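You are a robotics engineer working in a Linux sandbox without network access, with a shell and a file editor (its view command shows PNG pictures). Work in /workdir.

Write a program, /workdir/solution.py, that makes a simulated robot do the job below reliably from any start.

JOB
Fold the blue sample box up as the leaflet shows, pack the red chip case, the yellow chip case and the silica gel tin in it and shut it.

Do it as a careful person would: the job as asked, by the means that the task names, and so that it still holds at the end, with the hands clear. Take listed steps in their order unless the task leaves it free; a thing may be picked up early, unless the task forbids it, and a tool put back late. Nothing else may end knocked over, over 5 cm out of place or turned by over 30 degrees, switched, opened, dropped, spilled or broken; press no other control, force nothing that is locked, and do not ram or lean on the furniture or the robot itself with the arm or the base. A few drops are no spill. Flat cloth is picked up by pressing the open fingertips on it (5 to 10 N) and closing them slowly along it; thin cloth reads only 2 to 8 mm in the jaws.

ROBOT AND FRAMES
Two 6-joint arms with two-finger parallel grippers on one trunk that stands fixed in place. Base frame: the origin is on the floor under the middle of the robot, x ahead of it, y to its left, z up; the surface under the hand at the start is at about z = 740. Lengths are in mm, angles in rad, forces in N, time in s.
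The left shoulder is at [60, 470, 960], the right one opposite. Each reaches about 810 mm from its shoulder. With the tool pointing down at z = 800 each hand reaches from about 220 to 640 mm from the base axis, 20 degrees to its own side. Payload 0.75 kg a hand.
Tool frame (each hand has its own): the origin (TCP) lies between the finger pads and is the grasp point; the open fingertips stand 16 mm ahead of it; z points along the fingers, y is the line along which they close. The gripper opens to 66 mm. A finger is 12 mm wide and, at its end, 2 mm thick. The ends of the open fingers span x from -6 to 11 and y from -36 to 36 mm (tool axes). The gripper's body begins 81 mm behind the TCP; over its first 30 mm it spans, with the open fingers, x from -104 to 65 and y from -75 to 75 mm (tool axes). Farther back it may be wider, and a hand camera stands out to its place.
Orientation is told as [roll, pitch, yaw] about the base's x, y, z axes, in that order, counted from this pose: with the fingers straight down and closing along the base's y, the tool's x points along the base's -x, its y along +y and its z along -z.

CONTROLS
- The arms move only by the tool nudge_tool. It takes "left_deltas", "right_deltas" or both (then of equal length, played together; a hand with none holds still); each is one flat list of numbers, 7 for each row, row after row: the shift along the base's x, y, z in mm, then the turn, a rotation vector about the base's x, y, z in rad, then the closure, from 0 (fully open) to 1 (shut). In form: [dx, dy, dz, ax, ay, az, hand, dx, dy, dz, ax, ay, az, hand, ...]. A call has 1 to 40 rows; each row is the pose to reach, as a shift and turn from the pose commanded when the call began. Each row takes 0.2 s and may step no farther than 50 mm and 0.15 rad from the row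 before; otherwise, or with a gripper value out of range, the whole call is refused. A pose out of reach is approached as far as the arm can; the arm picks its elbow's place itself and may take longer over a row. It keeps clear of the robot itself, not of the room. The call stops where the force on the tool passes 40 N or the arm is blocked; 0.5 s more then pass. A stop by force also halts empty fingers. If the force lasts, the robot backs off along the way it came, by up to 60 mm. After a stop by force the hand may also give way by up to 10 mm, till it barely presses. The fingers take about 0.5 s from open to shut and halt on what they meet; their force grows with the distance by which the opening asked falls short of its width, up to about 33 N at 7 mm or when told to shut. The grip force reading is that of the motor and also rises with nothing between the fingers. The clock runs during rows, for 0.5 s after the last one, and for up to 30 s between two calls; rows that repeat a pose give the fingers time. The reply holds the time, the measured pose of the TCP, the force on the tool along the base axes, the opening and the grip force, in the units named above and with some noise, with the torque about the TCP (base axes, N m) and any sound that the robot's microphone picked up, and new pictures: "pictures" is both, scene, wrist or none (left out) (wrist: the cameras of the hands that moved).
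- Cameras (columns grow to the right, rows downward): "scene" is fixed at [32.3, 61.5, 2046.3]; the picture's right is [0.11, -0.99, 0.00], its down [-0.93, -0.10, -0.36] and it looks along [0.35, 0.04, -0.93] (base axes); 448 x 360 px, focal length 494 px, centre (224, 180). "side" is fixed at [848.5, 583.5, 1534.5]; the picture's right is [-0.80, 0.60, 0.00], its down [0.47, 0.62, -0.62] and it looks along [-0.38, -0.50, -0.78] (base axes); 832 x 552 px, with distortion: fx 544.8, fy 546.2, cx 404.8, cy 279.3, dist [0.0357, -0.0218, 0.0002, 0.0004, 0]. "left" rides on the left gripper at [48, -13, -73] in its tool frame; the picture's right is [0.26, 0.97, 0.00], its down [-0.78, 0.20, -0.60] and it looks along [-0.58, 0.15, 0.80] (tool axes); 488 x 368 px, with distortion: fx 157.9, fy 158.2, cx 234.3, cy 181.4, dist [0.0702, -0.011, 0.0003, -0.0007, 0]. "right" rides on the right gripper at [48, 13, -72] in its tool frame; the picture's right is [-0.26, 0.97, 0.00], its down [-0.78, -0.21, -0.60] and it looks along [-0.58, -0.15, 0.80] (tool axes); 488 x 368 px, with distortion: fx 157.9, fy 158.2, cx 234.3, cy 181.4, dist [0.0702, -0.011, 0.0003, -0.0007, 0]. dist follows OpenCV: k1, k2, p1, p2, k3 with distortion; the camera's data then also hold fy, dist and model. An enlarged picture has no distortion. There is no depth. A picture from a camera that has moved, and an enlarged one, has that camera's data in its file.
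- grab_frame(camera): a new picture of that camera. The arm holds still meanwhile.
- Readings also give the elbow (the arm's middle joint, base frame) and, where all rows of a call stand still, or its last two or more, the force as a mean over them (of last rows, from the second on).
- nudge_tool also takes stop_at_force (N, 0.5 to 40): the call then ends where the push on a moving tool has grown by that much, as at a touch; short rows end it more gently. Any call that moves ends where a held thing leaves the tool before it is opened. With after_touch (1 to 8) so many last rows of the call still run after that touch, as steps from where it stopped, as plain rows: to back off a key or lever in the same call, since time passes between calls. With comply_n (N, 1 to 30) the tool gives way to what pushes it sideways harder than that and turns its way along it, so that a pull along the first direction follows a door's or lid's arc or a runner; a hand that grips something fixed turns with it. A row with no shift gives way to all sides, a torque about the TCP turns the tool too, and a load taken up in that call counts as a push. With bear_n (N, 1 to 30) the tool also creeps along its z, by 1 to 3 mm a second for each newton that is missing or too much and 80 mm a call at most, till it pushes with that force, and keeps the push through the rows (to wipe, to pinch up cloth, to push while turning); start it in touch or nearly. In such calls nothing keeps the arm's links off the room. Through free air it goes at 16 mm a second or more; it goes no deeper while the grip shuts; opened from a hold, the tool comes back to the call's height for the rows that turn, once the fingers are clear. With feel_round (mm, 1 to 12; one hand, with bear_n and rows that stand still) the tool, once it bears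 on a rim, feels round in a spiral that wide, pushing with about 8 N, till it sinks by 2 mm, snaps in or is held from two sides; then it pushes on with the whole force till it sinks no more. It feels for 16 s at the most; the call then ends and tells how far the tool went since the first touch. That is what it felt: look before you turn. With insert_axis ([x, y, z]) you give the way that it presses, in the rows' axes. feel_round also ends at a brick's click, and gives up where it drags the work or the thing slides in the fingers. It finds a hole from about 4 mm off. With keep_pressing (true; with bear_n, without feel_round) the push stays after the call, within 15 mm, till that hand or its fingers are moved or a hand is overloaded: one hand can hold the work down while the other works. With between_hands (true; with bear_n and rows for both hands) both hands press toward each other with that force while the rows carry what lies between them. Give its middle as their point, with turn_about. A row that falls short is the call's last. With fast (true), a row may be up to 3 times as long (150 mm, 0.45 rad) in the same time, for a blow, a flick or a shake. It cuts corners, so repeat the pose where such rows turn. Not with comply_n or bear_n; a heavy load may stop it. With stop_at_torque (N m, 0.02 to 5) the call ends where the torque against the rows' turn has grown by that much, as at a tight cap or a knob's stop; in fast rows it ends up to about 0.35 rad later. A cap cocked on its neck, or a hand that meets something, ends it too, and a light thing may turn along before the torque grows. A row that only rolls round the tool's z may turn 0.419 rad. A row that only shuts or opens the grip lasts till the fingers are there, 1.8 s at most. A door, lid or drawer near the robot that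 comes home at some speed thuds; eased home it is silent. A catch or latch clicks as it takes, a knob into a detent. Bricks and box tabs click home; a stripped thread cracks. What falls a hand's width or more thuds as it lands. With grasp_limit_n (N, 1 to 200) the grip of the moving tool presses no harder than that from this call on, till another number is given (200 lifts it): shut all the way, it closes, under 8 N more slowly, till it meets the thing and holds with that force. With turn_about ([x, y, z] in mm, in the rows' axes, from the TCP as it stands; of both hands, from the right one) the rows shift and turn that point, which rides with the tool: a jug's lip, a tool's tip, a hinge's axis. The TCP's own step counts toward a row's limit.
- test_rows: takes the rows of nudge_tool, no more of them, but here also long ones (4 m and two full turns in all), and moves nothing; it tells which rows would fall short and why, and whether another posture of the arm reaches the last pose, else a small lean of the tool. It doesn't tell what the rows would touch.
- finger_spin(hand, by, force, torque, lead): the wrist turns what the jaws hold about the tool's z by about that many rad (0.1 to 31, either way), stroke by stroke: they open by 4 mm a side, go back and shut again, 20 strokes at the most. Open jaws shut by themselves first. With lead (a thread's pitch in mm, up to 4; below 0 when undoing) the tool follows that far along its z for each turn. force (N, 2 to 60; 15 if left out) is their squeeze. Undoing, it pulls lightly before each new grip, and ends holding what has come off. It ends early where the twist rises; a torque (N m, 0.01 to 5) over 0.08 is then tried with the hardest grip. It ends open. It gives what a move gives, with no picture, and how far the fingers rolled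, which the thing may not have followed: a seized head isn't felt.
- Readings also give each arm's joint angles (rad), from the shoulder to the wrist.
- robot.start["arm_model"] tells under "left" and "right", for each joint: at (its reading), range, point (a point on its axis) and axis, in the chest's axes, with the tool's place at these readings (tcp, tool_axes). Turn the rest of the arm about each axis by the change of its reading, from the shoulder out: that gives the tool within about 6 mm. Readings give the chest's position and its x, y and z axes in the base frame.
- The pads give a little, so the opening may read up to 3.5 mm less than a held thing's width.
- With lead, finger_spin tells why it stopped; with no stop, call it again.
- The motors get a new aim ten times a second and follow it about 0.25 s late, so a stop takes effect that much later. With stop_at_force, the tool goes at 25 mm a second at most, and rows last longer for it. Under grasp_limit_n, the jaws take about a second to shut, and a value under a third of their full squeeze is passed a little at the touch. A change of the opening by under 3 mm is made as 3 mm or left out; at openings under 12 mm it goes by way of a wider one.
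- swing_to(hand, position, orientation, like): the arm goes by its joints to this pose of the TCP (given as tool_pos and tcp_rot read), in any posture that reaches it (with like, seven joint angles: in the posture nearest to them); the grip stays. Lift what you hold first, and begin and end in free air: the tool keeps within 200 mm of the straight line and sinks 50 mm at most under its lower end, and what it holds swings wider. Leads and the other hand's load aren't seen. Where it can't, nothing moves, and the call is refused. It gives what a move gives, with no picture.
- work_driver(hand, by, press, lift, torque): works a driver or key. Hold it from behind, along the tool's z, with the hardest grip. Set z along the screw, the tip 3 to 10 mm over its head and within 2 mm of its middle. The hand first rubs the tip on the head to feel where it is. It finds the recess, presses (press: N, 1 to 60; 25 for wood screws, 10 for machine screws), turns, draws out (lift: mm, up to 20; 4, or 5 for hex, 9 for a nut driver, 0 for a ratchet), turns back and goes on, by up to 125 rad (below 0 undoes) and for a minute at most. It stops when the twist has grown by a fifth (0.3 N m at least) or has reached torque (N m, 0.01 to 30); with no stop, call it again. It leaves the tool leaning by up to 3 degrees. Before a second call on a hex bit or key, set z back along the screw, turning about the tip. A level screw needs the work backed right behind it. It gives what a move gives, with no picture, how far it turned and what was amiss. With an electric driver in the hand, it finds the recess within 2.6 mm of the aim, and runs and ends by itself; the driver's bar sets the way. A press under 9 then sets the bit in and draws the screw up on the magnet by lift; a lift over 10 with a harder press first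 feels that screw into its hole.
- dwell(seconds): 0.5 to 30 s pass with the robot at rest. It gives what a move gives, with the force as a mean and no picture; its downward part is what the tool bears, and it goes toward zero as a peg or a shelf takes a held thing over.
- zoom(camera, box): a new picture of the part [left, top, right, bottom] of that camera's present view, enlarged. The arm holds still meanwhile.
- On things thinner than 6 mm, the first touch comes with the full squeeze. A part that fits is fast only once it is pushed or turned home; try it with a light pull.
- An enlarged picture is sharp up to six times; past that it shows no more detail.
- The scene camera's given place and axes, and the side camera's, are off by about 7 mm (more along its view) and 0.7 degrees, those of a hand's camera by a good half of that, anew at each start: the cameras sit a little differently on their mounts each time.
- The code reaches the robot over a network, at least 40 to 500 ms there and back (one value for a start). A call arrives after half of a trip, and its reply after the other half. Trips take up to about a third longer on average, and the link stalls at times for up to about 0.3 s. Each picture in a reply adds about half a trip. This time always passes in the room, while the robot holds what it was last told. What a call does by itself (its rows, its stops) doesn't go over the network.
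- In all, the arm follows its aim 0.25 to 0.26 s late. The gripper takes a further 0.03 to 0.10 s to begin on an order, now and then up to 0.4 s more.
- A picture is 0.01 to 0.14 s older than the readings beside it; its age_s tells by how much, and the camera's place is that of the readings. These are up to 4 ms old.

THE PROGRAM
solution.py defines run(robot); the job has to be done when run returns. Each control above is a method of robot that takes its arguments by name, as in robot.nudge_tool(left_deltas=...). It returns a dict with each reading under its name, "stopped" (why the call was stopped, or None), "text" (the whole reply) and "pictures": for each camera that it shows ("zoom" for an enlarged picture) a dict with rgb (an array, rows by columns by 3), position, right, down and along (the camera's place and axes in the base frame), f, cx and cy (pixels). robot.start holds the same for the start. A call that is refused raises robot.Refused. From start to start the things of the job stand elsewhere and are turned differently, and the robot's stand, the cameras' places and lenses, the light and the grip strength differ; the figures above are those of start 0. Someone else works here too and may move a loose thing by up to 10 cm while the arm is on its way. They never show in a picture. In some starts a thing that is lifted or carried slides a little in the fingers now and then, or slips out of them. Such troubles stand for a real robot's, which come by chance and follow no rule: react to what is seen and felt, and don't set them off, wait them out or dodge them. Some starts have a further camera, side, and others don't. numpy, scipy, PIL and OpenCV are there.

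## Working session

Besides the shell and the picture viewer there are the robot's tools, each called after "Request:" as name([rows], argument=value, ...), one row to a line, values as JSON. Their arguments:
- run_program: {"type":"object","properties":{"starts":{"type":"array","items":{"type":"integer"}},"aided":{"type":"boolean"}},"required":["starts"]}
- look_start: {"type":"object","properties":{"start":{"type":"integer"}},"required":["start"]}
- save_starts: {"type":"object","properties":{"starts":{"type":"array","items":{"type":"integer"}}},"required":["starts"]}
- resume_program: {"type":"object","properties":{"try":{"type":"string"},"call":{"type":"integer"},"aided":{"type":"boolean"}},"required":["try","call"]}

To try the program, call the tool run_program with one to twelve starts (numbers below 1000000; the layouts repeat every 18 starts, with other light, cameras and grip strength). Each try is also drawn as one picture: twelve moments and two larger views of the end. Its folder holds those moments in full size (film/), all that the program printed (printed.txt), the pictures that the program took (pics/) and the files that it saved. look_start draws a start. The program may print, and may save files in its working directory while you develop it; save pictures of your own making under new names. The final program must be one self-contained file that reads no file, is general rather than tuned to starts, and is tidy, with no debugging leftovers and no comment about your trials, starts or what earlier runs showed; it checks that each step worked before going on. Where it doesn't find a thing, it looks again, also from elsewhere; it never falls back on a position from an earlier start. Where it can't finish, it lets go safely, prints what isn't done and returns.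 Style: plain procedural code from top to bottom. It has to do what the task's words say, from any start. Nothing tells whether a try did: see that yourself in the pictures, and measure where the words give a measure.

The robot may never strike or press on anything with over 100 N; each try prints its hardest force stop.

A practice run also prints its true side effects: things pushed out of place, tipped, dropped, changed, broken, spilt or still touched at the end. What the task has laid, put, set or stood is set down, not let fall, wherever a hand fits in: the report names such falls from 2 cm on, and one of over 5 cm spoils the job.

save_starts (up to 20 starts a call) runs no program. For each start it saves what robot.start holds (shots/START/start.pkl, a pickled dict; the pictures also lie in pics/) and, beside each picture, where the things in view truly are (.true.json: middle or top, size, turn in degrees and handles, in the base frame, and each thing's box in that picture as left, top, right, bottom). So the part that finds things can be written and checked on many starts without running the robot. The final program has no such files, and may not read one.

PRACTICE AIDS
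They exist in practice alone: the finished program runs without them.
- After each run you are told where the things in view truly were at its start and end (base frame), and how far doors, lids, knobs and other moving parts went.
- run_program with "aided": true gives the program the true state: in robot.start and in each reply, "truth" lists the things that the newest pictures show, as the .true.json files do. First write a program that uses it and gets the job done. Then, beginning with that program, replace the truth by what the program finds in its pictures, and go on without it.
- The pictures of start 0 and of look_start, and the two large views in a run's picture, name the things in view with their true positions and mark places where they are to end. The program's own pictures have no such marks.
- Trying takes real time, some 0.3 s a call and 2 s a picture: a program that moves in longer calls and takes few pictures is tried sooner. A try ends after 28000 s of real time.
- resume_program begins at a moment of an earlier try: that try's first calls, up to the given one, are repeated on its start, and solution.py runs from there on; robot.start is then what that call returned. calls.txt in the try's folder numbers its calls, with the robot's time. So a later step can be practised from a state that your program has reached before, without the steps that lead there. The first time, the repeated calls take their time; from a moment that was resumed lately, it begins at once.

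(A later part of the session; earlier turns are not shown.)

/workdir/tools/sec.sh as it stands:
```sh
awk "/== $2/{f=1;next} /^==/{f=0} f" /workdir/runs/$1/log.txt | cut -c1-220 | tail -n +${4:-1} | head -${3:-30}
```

Request:
run_program(starts=[13,14,15,16,17], aided=true)

```text
start 13: the program ran to its end; ended at 965 s after 400 calls; force stops 0; side effects: none; picture: runs/062_start13/film.png
truly, at the start (base frame, mm): blue sample box middle [461.0, -54.0, 741.0], turned 16.0 degrees; red chip case middle [467.0, -381.0, 749.0], turned -13.0 degrees; blue sample box inside top [461.0, -53.0, 743.0], turned 16.0 degrees; yellow chip case middle [581.0, -295.0, 749.0], turned 76.0 degrees; silica gel tin middle [388.0, 431.0, 748.0], turned 94.0 degrees; blue sample box left lid wing middle [306.0, 132.0, 741.0], turned to 0.0 degrees (shut 90.0, open 0.0); blue sample box left back ear middle [327.0, 23.0, 741.0], turned to 0.0 degrees (shut 90.0, open 0.0); blue sample box lid middle [400.0, 156.0, 741.0], turned to 0.0 degrees (shut 90.0, open 0.0); blue sample box back wall middle [430.0, 53.0, 741.0], turned to -0.0 degrees (shut 90.0, open 0.0); blue sample box lid flap middle [371.0, 254.0, 741.0], turned to 0.0 degrees (shut 90.0, open 0.0); blue sample box left front ear middle [390.0, -192.0, 741.0], turned to -0.0 degrees (shut 90.0, open 0.0); blue sample box right lid wing middle [492.0, 186.0, 741.0], turned to 0.0 degrees (shut 90.0, open 0.0); blue sample box left side middle [358.0, -84.0, 741.0], turned to -0.0 degrees (shut 90.0, open 0.0); blue sample box right back ear middle [533.0, 83.0, 741.0], turned to 0.0 degrees (shut 90.0, open 0.0); blue sample box front wall middle [492.0, -162.0, 741.0], turned to -0.0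 degrees (shut 90.0, open 0.0); blue sample box wall top middle [501.0, -190.0, 741.0], turned to -0.0 degrees (shut 90.0, open 0.0)
truly, at the end (base frame, mm): blue sample box middle [400.0, -20.0, 741.0], turned -15.0 degrees; red chip case middle [359.0, -21.0, 752.0], turned 167.0 degrees; blue sample box inside top [400.0, -18.0, 743.0], turned -15.0 degrees; yellow chip case middle [429.0, -38.0, 752.0], turned -105.0 degrees; silica gel tin middle [410.0, 28.0, 751.0], turned -146.0 degrees; blue sample box wall top middle [378.0, -100.0, 793.0], turned to 80.6 degrees (shut 90.0, open 0.0); blue sample box front wall middle [377.0, -104.0, 767.0], turned to 89.5 degrees (shut 90.0, open 0.0); blue sample box left front ear middle [328.0, -87.0, 767.0], turned to 89.6 degrees (shut 90.0, open 0.0); blue sample box inner wall middle [379.0, -97.0, 768.0], turned to 98.5 degrees (shut 90.0, open 0.0); blue sample box right front ear middle [429.0, -114.0, 767.0], turned to 89.6 degrees (shut 90.0, open 0.0); blue sample box lid flap middle [380.0, -92.0, 765.0], turned to 85.1 degrees (shut 90.0, open 0.0); blue sample box left back ear middle [370.0, 75.0, 767.0], turned to 89.5 degrees (shut 90.0, open 0.0); blue sample box back wall middle [422.0, 65.0, 767.0], turned to 87.7 degrees (shut 90.0, open 0.0); blue sample box lid middle [401.0, -13.0, 789.0], turned to 94.6 degrees (shut 90.0, open 0.0); blue sample box left side middle [321.0, 1.0, 767.0], turned to 90.0 degrees (shut 90.0, open 0.0); blue sample box left lid wing middle [327.0, 4.0, 769.0], turned to 91.0 degrees (shut 90.0, open 0.0)
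truly, parts that move: blue sample box left lid wing turns from 90 (shut) to 0 (open) degrees: 0 at the start, 0 to 171.9 on the way, 91 at the end; blue sample box left back ear turns from 90 (shut) to 0 (open) degrees: 0 at the start, -25.8 to 162 on the way, 89.5 at the end; blue sample box lid turns from 90 (shut) to 0 (open) degrees: 0 at the start, -1.3 to 94.6 on the way, 94.6 at the end; blue sample box back wall turns from 90 (shut) to 0 (open) degrees: -0 at the start, -2.1 to 90.5 on the way, 87.7 at the end; blue sample box lid flap turns from 90 (shut) to 0 (open) degrees: 0 at the start, 0 to 136.9 on the way, 85.1 at the end; blue sample box left front ear turns from 90 (shut) to 0 (open) degrees: -0 at the start, -25.8 to 155.9 on the way, 89.6 at the end; blue sample box right lid wing turns from 90 (shut) to 0 (open) degrees: 0 at the start, 0 to 172 on the way, 91.8 at the end; blue sample box left side turns from 90 (shut) to 0 (open) degrees: -0 at the start, -8.2 to 145.6 on the way, 90 at the end
Trying to roll the front wall over: the inner wall does not go in. Looking again.
Trying to pack the yellow chip case: the yellow chip case is not between the pads. Looking again.
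DONE

start 14: the program ran to its end; ended at 1149 s after 428 calls; force stops 0; side effects: none; picture: runs/062_start14/film.png
truly, at the start (base frame, mm): blue sample box middle [394.0, -8.0, 741.0], turned 30.0 degrees; red chip case middle [309.0, -246.0, 749.0], turned -54.0 degrees; blue sample box inside top [393.0, -7.0, 743.0], turned 30.0 degrees; yellow chip case middle [436.0, -257.0, 749.0], turned -82.0 degrees; silica gel tin middle [438.0, 343.0, 748.0], turned -6.0 degrees; blue sample box back wall middle [337.0, 89.0, 741.0], turned to -0.0 degrees (shut 90.0, open 0.0); blue sample box lid middle [283.0, 181.0, 741.0], turned to 0.0 degrees (shut 90.0, open 0.0); blue sample box right back ear middle [430.0, 142.0, 741.0], turned to 0.0 degrees (shut 90.0, open 0.0); blue sample box right lid wing middle [365.0, 233.0, 741.0], turned to 0.0 degrees (shut 90.0, open 0.0); blue sample box left front ear middle [359.0, -159.0, 741.0], turned to -0.0 degrees (shut 90.0, open 0.0); blue sample box left back ear middle [245.0, 34.0, 741.0], turned to 0.0 degrees (shut 90.0, open 0.0); blue sample box left lid wing middle [198.0, 135.0, 741.0], turned to 0.0 degrees (shut 90.0, open 0.0); blue sample box left side middle [302.0, -62.0, 741.0], turned to -0.0 degrees (shut 90.0, open 0.0); blue sample box lid flap middle [231.0, 269.0, 741.0], turned to 0.0 degrees (shut 90.0, open 0.0); blue sample box right side middle [487.0, 46.0, 741.0], turned to -0.0 degrees (shut 90.0, open 0.0); blue sample box front wall middle [451.0, -105.0, 741.0], turned to -0.0 degrees (shut 90.0, open 0.0)
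truly, at the end (base frame, mm): blue sample box middle [388.0, -37.0, 741.0], turned -15.0 degrees; red chip case middle [345.0, -43.0, 752.0], turned 75.0 degrees; blue sample box inside top [389.0, -35.0, 743.0], turned -15.0 degrees; yellow chip case middle [416.0, -62.0, 752.0], turned 75.0 degrees; silica gel tin middle [399.0, 9.0, 751.0], turned 89.0 degrees; blue sample box wall top middle [367.0, -118.0, 793.0], turned to 79.0 degrees (shut 90.0, open 0.0); blue sample box front wall middle [366.0, -121.0, 767.0], turned to 89.6 degrees (shut 90.0, open 0.0); blue sample box inner wall middle [368.0, -114.0, 769.0], turned to 100.1 degrees (shut 90.0, open 0.0); blue sample box left front ear middle [317.0, -104.0, 767.0], turned to 89.6 degrees (shut 90.0, open 0.0); blue sample box right front ear middle [418.0, -131.0, 767.0], turned to 89.6 degrees (shut 90.0, open 0.0); blue sample box lid flap middle [369.0, -110.0, 766.0], turned to 85.6 degrees (shut 90.0, open 0.0); blue sample box left back ear middle [358.0, 57.0, 767.0], turned to 89.5 degrees (shut 90.0, open 0.0); blue sample box back wall middle [411.0, 48.0, 767.0], turned to 87.7 degrees (shut 90.0, open 0.0); blue sample box lid middle [390.0, -30.0, 790.0], turned to 94.2 degrees (shut 90.0, open 0.0); blue sample box left side middle [309.0, -16.0, 767.0], turned to 89.7 degrees (shut 90.0, open 0.0); blue sample box left lid wing middle [316.0, -14.0, 770.0], turned to 93.5 degrees (shut 90.0, open 0.0)
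truly, parts that move: blue sample box back wall turns from 90 (shut) to 0 (open) degrees: -0 at the start, -2.1 to 90.5 on the way, 87.7 at the end; blue sample box lid turns from 90 (shut) to 0 (open) degrees: 0 at the start, -1.9 to 94.6 on the way, 94.2 at the end; blue sample box right back ear turns from 90 (shut) to 0 (open) degrees: 0 at the start, -36.2 to 158.3 on the way, 89.5 at the end; blue sample box right lid wing turns from 90 (shut) to 0 (open) degrees: 0 at the start, 0 to 172 on the way, 93.3 at the end; blue sample box left front ear turns from 90 (shut) to 0 (open) degrees: -0 at the start, -26.3 to 158.9 on the way, 89.6 at the end; blue sample box left back ear turns from 90 (shut) to 0 (open) degrees: 0 at the start, -26.2 to 158 on the way, 89.5 at the end; blue sample box left lid wing turns from 90 (shut) to 0 (open) degrees: 0 at the start, 0 to 171.4 on the way, 93.5 at the end; blue sample box left side turns from 90 (shut) to 0 (open) degrees: -0 at the start, -9.4 to 145.8 on the way, 89.7 at the end
Trying to lay the silica gel tin aside: stopped in row 7 (left hand): the held thing left the tool; the commanded pose is now the measured one. Looking again.
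DONE

start 15: the program ran to its end; ended at 319 s after 137 calls; force stops 0; side effects: none; picture: runs/062_start15/film.png
truly, at the start (base frame, mm): blue sample box middle [425.0, -49.0, 741.0], turned 24.0 degrees; red chip case middle [449.0, -410.0, 749.0], turned -158.0 degrees; blue sample box inside top [424.0, -48.0, 743.0], turned 24.0 degrees; yellow chip case middle [504.0, -284.0, 749.0], turned 140.0 degrees; silica gel tin middle [556.0, 350.0, 748.0], turned 152.0 degrees; blue sample box lid middle [335.0, 151.0, 741.0], turned to 0.0 degrees (shut 90.0, open 0.0); blue sample box back wall middle [379.0, 53.0, 741.0], turned to -0.0 degrees (shut 90.0, open 0.0); blue sample box left lid wing middle [245.0, 114.0, 741.0], turned to 0.0 degrees (shut 90.0, open 0.0); blue sample box left back ear middle [282.0, 9.0, 741.0], turned to 0.0 degrees (shut 90.0, open 0.0); blue sample box right lid wing middle [422.0, 193.0, 741.0], turned to 0.0 degrees (shut 90.0, open 0.0); blue sample box lid flap middle [293.0, 244.0, 741.0], turned to 0.0 degrees (shut 90.0, open 0.0); blue sample box right back ear middle [477.0, 96.0, 741.0], turned to 0.0 degrees (shut 90.0, open 0.0); blue sample box left front ear middle [373.0, -196.0, 741.0], turned to -0.0 degrees (shut 90.0, open 0.0); blue sample box left side middle [327.0, -93.0, 741.0], turned to -0.0 degrees (shut 90.0, open 0.0); blue sample box wall top middle [483.0, -178.0, 741.0], turned to -0.0 degrees (shut 90.0, open 0.0); blue sample box front wall middle [471.0, -152.0, 741.0], turned to -0.0 degrees (shut 90.0, open 0.0)
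truly, at the end (base frame, mm): blue sample box middle [387.0, -9.0, 741.0], turned -18.0 degrees; red chip case middle [449.0, -410.0, 749.0], turned -158.0 degrees; blue sample box inside top [388.0, -7.0, 743.0], turned -18.0 degrees; yellow chip case middle [504.0, -284.0, 749.0], turned 140.0 degrees; silica gel tin middle [588.0, 416.0, 748.0], turned 163.0 degrees; blue sample box left lid wing middle [365.0, 233.0, 742.0], turned to 0.0 degrees (shut 90.0, open 0.0); blue sample box inner wall middle [334.0, -170.0, 742.0], turned to -0.1 degrees (shut 90.0, open 0.0); blue sample box wall top middle [343.0, -143.0, 742.0], turned to -0.1 degrees (shut 90.0, open 0.0); blue sample box lid flap middle [488.0, 297.0, 742.0], turned to 0.2 degrees (shut 90.0, open 0.0); blue sample box left back ear middle [320.0, 131.0, 742.0], turned to 0.8 degrees (shut 90.0, open 0.0); blue sample box lid middle [456.0, 200.0, 742.0], turned to -0.0 degrees (shut 90.0, open 0.0); blue sample box front wall middle [352.0, -115.0, 742.0], turned to 0.2 degrees (shut 90.0, open 0.0); blue sample box right front ear middle [454.0, -149.0, 742.0], turned to -0.0 degrees (shut 90.0, open 0.0); blue sample box left front ear middle [251.0, -82.0, 742.0], turned to 0.0 degrees (shut 90.0, open 0.0); blue sample box back wall middle [422.0, 98.0, 742.0], turned to 0.0 degrees (shut 90.0, open 0.0); blue sample box right lid wing middle [549.0, 173.0, 742.0], turned to 0.0 degrees (shut 90.0, open 0.0)
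truly, parts that move: blue sample box lid turns from 90 (shut) to 0 (open) degrees: 0 at the start, 0 to 0.2 on the way, -0 at the end; blue sample box back wall turns from 90 (shut) to 0 (open) degrees: -0 at the start, -0 to 0.1 on the way, 0 at the end; blue sample box left lid wing turns from 90 (shut) to 0 (open) degrees: 0 at the start, 0 to 0 on the way, 0 at the end; blue sample box left back ear turns from 90 (shut) to 0 (open) degrees: 0 at the start, 0 to 0.8 on the way, 0.8 at the end; blue sample box right lid wing turns from 90 (shut) to 0 (open) degrees: 0 at the start, 0 to 0 on the way, 0 at the end; blue sample box lid flap turns from 90 (shut) to 0 (open) degrees: 0 at the start, 0 to 0.2 on the way, 0.2 at the end; blue sample box right back ear turns from 90 (shut) to 0 (open) degrees: 0 at the start, 0 to 1.2 on the way, 1.2 at the end; blue sample box left front ear turns from 90 (shut) to 0 (open) degrees: -0 at the start, -0 to -0 on the way, 0 at the end
Trying to crease the sides: the fingertips missed the slots. Looking again.
Trying to crease the sides: the fingertips missed the slots. Looking again.
Trying to crease the sides: stopped in row 15 (right hand): the held thing left the tool; the commanded pose is now the measured one. Looking again.
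GAVE UP DEV: no more tries

start 16: the program ran to its end; ended at 994 s after 409 calls; force stops 1, the hardest at 49 N; side effects: none; picture: runs/062_start16/film.png
truly, at the start (base frame, mm): blue sample box middle [449.0, 100.0, 741.0], turned 160.0 degrees; red chip case middle [498.0, -258.0, 749.0], turned 76.0 degrees; blue sample box inside top [449.0, 98.0, 743.0], turned 160.0 degrees; yellow chip case middle [527.0, -453.0, 749.0], turned 101.0 degrees; silica gel tin middle [511.0, 377.0, 748.0], turned -115.0 degrees; blue sample box right side middle [349.0, 137.0, 741.0], turned to -0.0 degrees (shut 90.0, open 0.0); blue sample box right back ear middle [310.0, 32.0, 741.0], turned to 0.0 degrees (shut 90.0, open 0.0); blue sample box right front ear middle [388.0, 243.0, 741.0], turned to -0.0 degrees (shut 90.0, open 0.0); blue sample box back wall middle [411.0, -5.0, 741.0], turned to -0.0 degrees (shut 90.0, open 0.0); blue sample box front wall middle [488.0, 205.0, 741.0], turned to -0.0 degrees (shut 90.0, open 0.0); blue sample box wall top middle [498.0, 232.0, 741.0], turned to -0.0 degrees (shut 90.0, open 0.0); blue sample box right lid wing middle [282.0, -75.0, 741.0], turned to 0.0 degrees (shut 90.0, open 0.0); blue sample box lid flap middle [338.0, -202.0, 741.0], turned to 0.0 degrees (shut 90.0, open 0.0); blue sample box lid middle [374.0, -106.0, 741.0], turned to 0.0 degrees (shut 90.0, open 0.0); blue sample box inner wall middle [508.0, 259.0, 741.0], turned to -0.0 degrees (shut 90.0, open 0.0); blue sample box left side middle [550.0, 63.0, 741.0], turned to -0.0 degrees (shut 90.0, open 0.0)
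truly, at the end (base frame, mm): blue sample box middle [387.0, 31.0, 741.0], turned -165.0 degrees; red chip case middle [424.0, 57.0, 752.0], turned 106.0 degrees; blue sample box inside top [387.0, 29.0, 743.0], turned -165.0 degrees; yellow chip case middle [365.0, 41.0, 752.0], turned 105.0 degrees; silica gel tin middle [404.0, -18.0, 751.0], turned -174.0 degrees; blue sample box wall top middle [366.0, 111.0, 793.0], turned to 80.7 degrees (shut 90.0, open 0.0); blue sample box front wall middle [365.0, 115.0, 767.0], turned to 89.5 degrees (shut 90.0, open 0.0); blue sample box right front ear middle [315.0, 98.0, 767.0], turned to 89.6 degrees (shut 90.0, open 0.0); blue sample box inner wall middle [367.0, 108.0, 768.0], turned to 98.4 degrees (shut 90.0, open 0.0); blue sample box left front ear middle [416.0, 125.0, 767.0], turned to 89.6 degrees (shut 90.0, open 0.0); blue sample box lid flap middle [368.0, 103.0, 765.0], turned to 85.1 degrees (shut 90.0, open 0.0); blue sample box right back ear middle [357.0, -64.0, 767.0], turned to 89.5 degrees (shut 90.0, open 0.0); blue sample box back wall middle [409.0, -54.0, 767.0], turned to 87.7 degrees (shut 90.0, open 0.0); blue sample box lid middle [389.0, 24.0, 789.0], turned to 94.6 degrees (shut 90.0, open 0.0); blue sample box right side middle [308.0, 10.0, 767.0], turned to 89.7 degrees (shut 90.0, open 0.0); blue sample box right lid wing middle [314.0, 7.0, 769.0], turned to 92.4 degrees (shut 90.0, open 0.0)
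truly, parts that move: blue sample box right side turns from 90 (shut) to 0 (open) degrees: -0 at the start, -8.6 to 146.9 on the way, 89.7 at the end; blue sample box right back ear turns from 90 (shut) to 0 (open) degrees: 0 at the start, -27.9 to 158.9 on the way, 89.5 at the end; blue sample box right front ear turns from 90 (shut) to 0 (open) degrees: -0 at the start, -27.9 to 157.1 on the way, 89.6 at the end; blue sample box back wall turns from 90 (shut) to 0 (open) degrees: -0 at the start, -2.1 to 90.5 on the way, 87.7 at the end; blue sample box front wall turns from 90 (shut) to 0 (open) degrees: -0 at the start, -0 to 91.4 on the way, 89.5 at the end; blue sample box wall top turns from 90 (shut) to 0 (open) degrees: -0 at the start, -0 to 96.9 on the way, 80.7 at the end; blue sample box right lid wing turns from 90 (shut) to 0 (open) degrees: 0 at the start, 0 to 172 on the way, 92.4 at the end; blue sample box lid flap turns from 90 (shut) to 0 (open) degrees: 0 at the start, 0 to 136.2 on the way, 85.1 at the end
Trying to roll the front wall over: stopped in row 13 (left hand): the force on the tool passed its limit at 49 N (the readings are from after the stop); the commanded pose is now the measured one. Looking again.
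DONE

start 17: the program ran to its end; ended at 1021 s after 369 calls; force stops 0; side effects: none; picture: runs/062_start17/film.png
truly, at the start (base frame, mm): blue sample box middle [448.0, -100.0, 741.0], turned -2.0 degrees; red chip case middle [689.0, -300.0, 749.0], turned -165.0 degrees; blue sample box inside top [448.0, -98.0, 743.0], turned -2.0 degrees; yellow chip case middle [364.0, -383.0, 749.0], turned 89.0 degrees; silica gel tin middle [320.0, 252.0, 748.0], turned 31.0 degrees; blue sample box left back ear middle [345.0, 16.0, 741.0], turned to 0.0 degrees (shut 90.0, open 0.0); blue sample box left lid wing middle [359.0, 126.0, 741.0], turned to 0.0 degrees (shut 90.0, open 0.0); blue sample box back wall middle [452.0, 12.0, 741.0], turned to -0.0 degrees (shut 90.0, open 0.0); blue sample box left side middle [340.0, -96.0, 741.0], turned to -0.0 degrees (shut 90.0, open 0.0); blue sample box lid middle [456.0, 119.0, 741.0], turned to 0.0 degrees (shut 90.0, open 0.0); blue sample box inner wall middle [441.0, -269.0, 741.0], turned to -0.0 degrees (shut 90.0, open 0.0); blue sample box wall top middle [442.0, -241.0, 741.0], turned to -0.0 degrees (shut 90.0, open 0.0); blue sample box front wall middle [443.0, -212.0, 741.0], turned to -0.0 degrees (shut 90.0, open 0.0); blue sample box right back ear middle [559.0, 8.0, 741.0], turned to 0.0 degrees (shut 90.0, open 0.0); blue sample box left front ear middle [336.0, -208.0, 741.0], turned to -0.0 degrees (shut 90.0, open 0.0); blue sample box lid flap middle [460.0, 222.0, 741.0], turned to 0.0 degrees (shut 90.0, open 0.0)
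truly, at the end (base frame, mm): blue sample box middle [387.0, -28.0, 741.0], turned -16.0 degrees; red chip case middle [344.0, -29.0, 752.0], turned -15.0 degrees; blue sample box inside top [388.0, -27.0, 743.0], turned -16.0 degrees; yellow chip case middle [407.0, -48.0, 752.0], turned -105.0 degrees; silica gel tin middle [400.0, 19.0, 751.0], turned -171.0 degrees; blue sample box wall top middle [364.0, -109.0, 793.0], turned to 80.1 degrees (shut 90.0, open 0.0); blue sample box front wall middle [363.0, -112.0, 767.0], turned to 89.5 degrees (shut 90.0, open 0.0); blue sample box left front ear middle [314.0, -94.0, 767.0], turned to 89.6 degrees (shut 90.0, open 0.0); blue sample box inner wall middle [365.0, -105.0, 768.0], turned to 99.0 degrees (shut 90.0, open 0.0); blue sample box right front ear middle [415.0, -123.0, 767.0], turned to 89.6 degrees (shut 90.0, open 0.0); blue sample box lid flap middle [367.0, -101.0, 765.0], turned to 85.2 degrees (shut 90.0, open 0.0); blue sample box left back ear middle [359.0, 67.0, 767.0], turned to 89.5 degrees (shut 90.0, open 0.0); blue sample box back wall middle [411.0, 56.0, 767.0], turned to 87.7 degrees (shut 90.0, open 0.0); blue sample box lid middle [389.0, -21.0, 789.0], turned to 94.6 degrees (shut 90.0, open 0.0); blue sample box left side middle [309.0, -6.0, 767.0], turned to 90.0 degrees (shut 90.0, open 0.0); blue sample box left lid wing middle [315.0, -3.0, 769.0], turned to 93.2 degrees (shut 90.0, open 0.0)
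truly, parts that move: blue sample box left back ear turns from 90 (shut) to 0 (open) degrees: 0 at the start, -29.3 to 160.4 on the way, 89.5 at the end; blue sample box left lid wing turns from 90 (shut) to 0 (open) degrees: 0 at the start, 0 to 172 on the way, 93.2 at the end; blue sample box back wall turns from 90 (shut) to 0 (open) degrees: -0 at the start, -2.1 to 90.5 on the way, 87.7 at the end; blue sample box left side turns from 90 (shut) to 0 (open) degrees: -0 at the start, -8.4 to 146.9 on the way, 90 at the end; blue sample box lid turns from 90 (shut) to 0 (open) degrees: 0 at the start, -2 to 94.7 on the way, 94.6 at the end; blue sample box inner wall turns from 90 (shut) to 0 (open) degrees: -0 at the start, -0 to 107.5 on the way, 99 at the end; blue sample box wall top turns from 90 (shut) to 0 (open) degrees: -0 at the start, -0 to 97.2 on the way, 80.1 at the end; blue sample box front wall turns from 90 (shut) to 0 (open) degrees: -0 at the start, -0 to 91.1 on the way, 89.5 at the end
DONE
```

```bash
cd /workdir; head -3 runs/062_start15/log.txt | cut -c1-120; tools/sec.sh 062_start15 crease_sides 60 | cut -c1-110 | grep -vE 'g6[56]\.[0-9] \| \([-0-9,]*\) $XX' | awk '!/,(1[01][0-9]|2[0-9][0-9]|4[0-9])\] e/'
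```

```text
  c4 t6 | l [290,350,225] e[0,0,0] F[-1,0,-2] g66.0 | r [290,-350,224] e[0,0,-1] F[1,0,0] g66.0 | (425,-49,24) 
  c8 t10 | l [377,147,171] e[0,0,1] F[1,-2,1] g66.0 | r [377,-154,169] e[1,-1,-1] F[0,0,-1] g66.0 | (425,-49,24) 
  c10 t12 | l [368,87,109] e[2,0,-1] F[1,-1,0] g66.0 | r [365,-94,112] e[-1,-1,2] F[0,0,0] g66.0 | (425,-49,24) 
  c51 t120 | l [-2,111,5] e[-2,1,1] F[-2,8,27] g30.0 | (426,-50,24) 
  c53 t127 | r [1,-71,7] e[1,6,3] F[2,8,11] g65.7 | (426,-50,24) 
  c55 t131 | r [-1,-72,7] e[-1,4,4] F[-1,1,12] g41.1 | (426,-50,24) 
  c59 t141 | r [0,-72,8] e[0,5,3] F[-2,9,14] g66.0 | (426,-50,24) 
  c61 t147 | r [2,-73,7] e[2,2,4] F[-1,1,12] g41.1 | (427,-50,24) 
  c65 t157 | r [-1,-70,7] e[-1,7,3] F[0,4,10] g65.7 | (427,-51,24) 
  c67 t163 | r [1,-70,7] e[1,5,4] F[2,1,14] g41.1 | (427,-50,25) 
Trying to crease the sides: the fingertips missed the slots. Looking again.
  c71 t169 | l [-2,109,6] e[0,-1,0] F[0,0,1] g29.7 | (427,-51,25) 
  c73 t172 | r [0,-71,28] e[-1,-1,-2] F[-2,-1,-1] g39.6 | (427,-51,25) 
  c77 t178 | r [2,-93,68] e[1,0,0] F[3,0,-2] g63.9 | (427,-51,25) 
 look5 t182 (427,-51,25)  | err 11.5,3.6,-0.5  cpu1
  c81 t190 | l [-4,113,6] e[-4,3,2] F[-1,3,20] g30.0 | (428,-51,25) 
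  c83 t198 | r [0,-69,8] e[0,7,4] F[-1,8,11] g63.9 | (428,-51,25) 
  c85 t202 | r [1,-70,8] e[1,5,4] F[-1,0,16] g40.8 | (428,-51,25) 
  c89 t212 | r [-1,-72,7] e[-1,4,3] F[-2,9,14] g65.4 | (428,-51,25) 
  c91 t218 | r [2,-73,7] e[2,2,4] F[1,1,14] g41.7 | (428,-51,25) 
  c95 t228 | r [0,-71,7] e[0,6,3] F[2,4,12] g64.8 | (428,-51,25) 
  c97 t232 | r [1,-71,7] e[1,4,4] F[0,1,13] g45.0 | (428,-51,25) 
Trying to crease the sides: the fingertips missed the slots. Looking again.
  c101 t238 | l [-4,112,6] e[0,0,0] F[1,-3,1] g30.0 | (428,-51,25) 
  c103 t241 | r [0,-71,28] e[0,-1,-2] F[3,0,0] g40.8 | (428,-51,25) 
  c105 t244 | l [-8,128,50] e[-4,0,2] F[-1,0,0] g53.7 | (428,-51,25) 
  c107 t246 | r [0,-93,65] e[0,0,-3] F[4,1,-1] g64.8 | (428,-51,25) 
 look6 t251 (428,-51,25)  | err 11.8,3.7,-0.2  cpu1
  c111 t259 | l [0,111,6] e[0,1,2] F[-2,7,24] g30.0 | (429,-52,25) 
  c113 t266 | r [-2,-71,7] e[-2,5,3] F[-2,7,10] g64.8 | (429,-52,25) 
  c115 t271 | r [1,-74,7] e[1,2,4] F[0,-1,12] g41.1 | (429,-52,25) 
  c119 t282 | r [-3,-80,6] e[-3,-3,2] F[-6,11,10] g65.7 | (430,-53,25) 
  c121 t291 | r [1,-80,5] e[1,-5,2] F[2,1,11] g55.8 | (430,-53,25) 
  c125 t301 | r [-2,-77,25] e[-2,-2,0] F[4,0,-1] g51.6 | (429,-52,25) tilt3 
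     STOP stopped in row 15 (right hand): the held thing left the tool; the commanded pose is now the measured
Trying to crease the sides: stopped in row 15 (right hand): the held thing left the tool; the commanded pose i
  c130 t308 | r [33,-72,30] e[1,0,0] F[1,-1,1] g40.2 | (387,-9,-18) 
  c134 t313 | r [39,-96,66] e[0,-3,-3] F[0,-1,-2] g64.8 | (387,-9,-18) 
 look7 t317 (387,-9,-18)  | err 11.8,4.4,-0.4 s-:+5  cpu2
GAVE UP DEV: no more tries
```

```bash
cd /workdir && tools/sec.sh 062_start16 roll_front 20 | cut -c1-150 | awk 'NR<=7||/look/'; echo; tools/sec.sh 062_start13 roll_front 14 | cut -c1-150 | awk 'NR>=3&&NR<=8||/look/'
```

```text
  c197 t498 | r [-24,27,6] e[0,3,2] F[-3,4,25] g36.7 | (413,-3,-175) 
  c199 t503 | l [32,-205,25] e[-2,0,0] F[-1,-1,-1] g0.0 | (413,-3,-175) 
  c201 t509 | l [36,-120,69] e[2,-2,1] F[2,0,1] g36.0 | (413,-3,-175) fr+84 top+6 in+6 fe- 89 fe+ 89
  c203 t514 | l [32,-86,56] e[-2,1,5] F[-6,-5,19] g35.8 | (413,-3,-175) fr+91 top+70 in+13 fe- 105 fe+ 107
  c205 t517 | l [43,-83,54] e[9,-7,16] F[-7,-13,17] g54.0 | (420,-9,-178) top+74 in+15 s- 86 s+ 86
     STOP stopped in row 13 (left hand): the force on the tool passed its limit at 49 N (the readings are from after the stop); the commanded pose is 
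Trying to roll the front wall over: stopped in row 13 (left hand): the force on the tool passed its limit at 49 N (the readings are from after the sto
 look11 t536 (425,-25,179) fr+52 top+48 in+3 s- 78 fe- 84 be- 86 s+ 86 fe+ 87 be+ 83 | err 6.1,-6.3,0.0 fr:-6 top:+18 in:-11 s-:+9 be-:+10 be+:+6  cpu
 look12 t556 (406,0,-176) fr+51 top+48 in+3 s- 86 fe- 84 be- 86 s+ 86 fe+ 87 be+ 83 | err 5.7,-6.3,-0.4 fr:-6 top:+18 in:-11 be-:+10 be+:+6  cpu1

  c180 t465 | r [37,-121,69] e[3,-3,0] F[-1,-1,-2] g35.5 | (426,16,-4) fr+84 top+6 in+6 fe- 89 fe+ 89
  c182 t470 | r [32,-86,56] e[-2,1,5] F[-5,-4,19] g35.2 | (426,16,-4) fr+92 top+64 in+21 fe- 103 fe+ 109
  c184 t473 | r [42,-82,53] e[8,-6,16] F[-8,-14,16] g53.8 | (430,19,-2) top+67 in+24 s- 86 fe+ 107
  c186 t477 | r [38,-75,15] e[4,2,6] F[1,4,3] g31.7 | (430,20,-2) fr+89 top+96 in+63 s- 90 fe- 90 s+ 90 fe+ 90
  c188 t483 | r [36,-77,16] e[2,6,8] F[0,1,1] g16.0 | (429,17,-3) top+77 in+92
Trying to roll the front wall over: the inner wall does not go in. Looking again.
 look8 t501 (423,21,0) fr+52 top+52 in+62 s- 87 fe- 84 be- 86 s+ 87 fe+ 88 be+ 84 | err -7.4,-6.5,-0.5 fr:+5 top:-37 in:+34  cpu3
```

```bash
cd /workdir; ls; wc -l src/*.py; ls runs | tail -15
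```

```text
dev
pics
runs
shots
solution.py
src
start0
tools
view
  329 src/p1.py
  404 src/p2.py
  115 src/p3.py
  101 src/p4.py
  441 src/p5.py
  116 src/p6.py
   77 src/p7.py
  154 src/tail.py
 1737 total
058_start8
059_start8
060_start2
060_start5
060_start8
061_start10
061_start12
061_start6
061_start7
061_start9
062_start13
062_start14
062_start15
062_start16
062_start17
```

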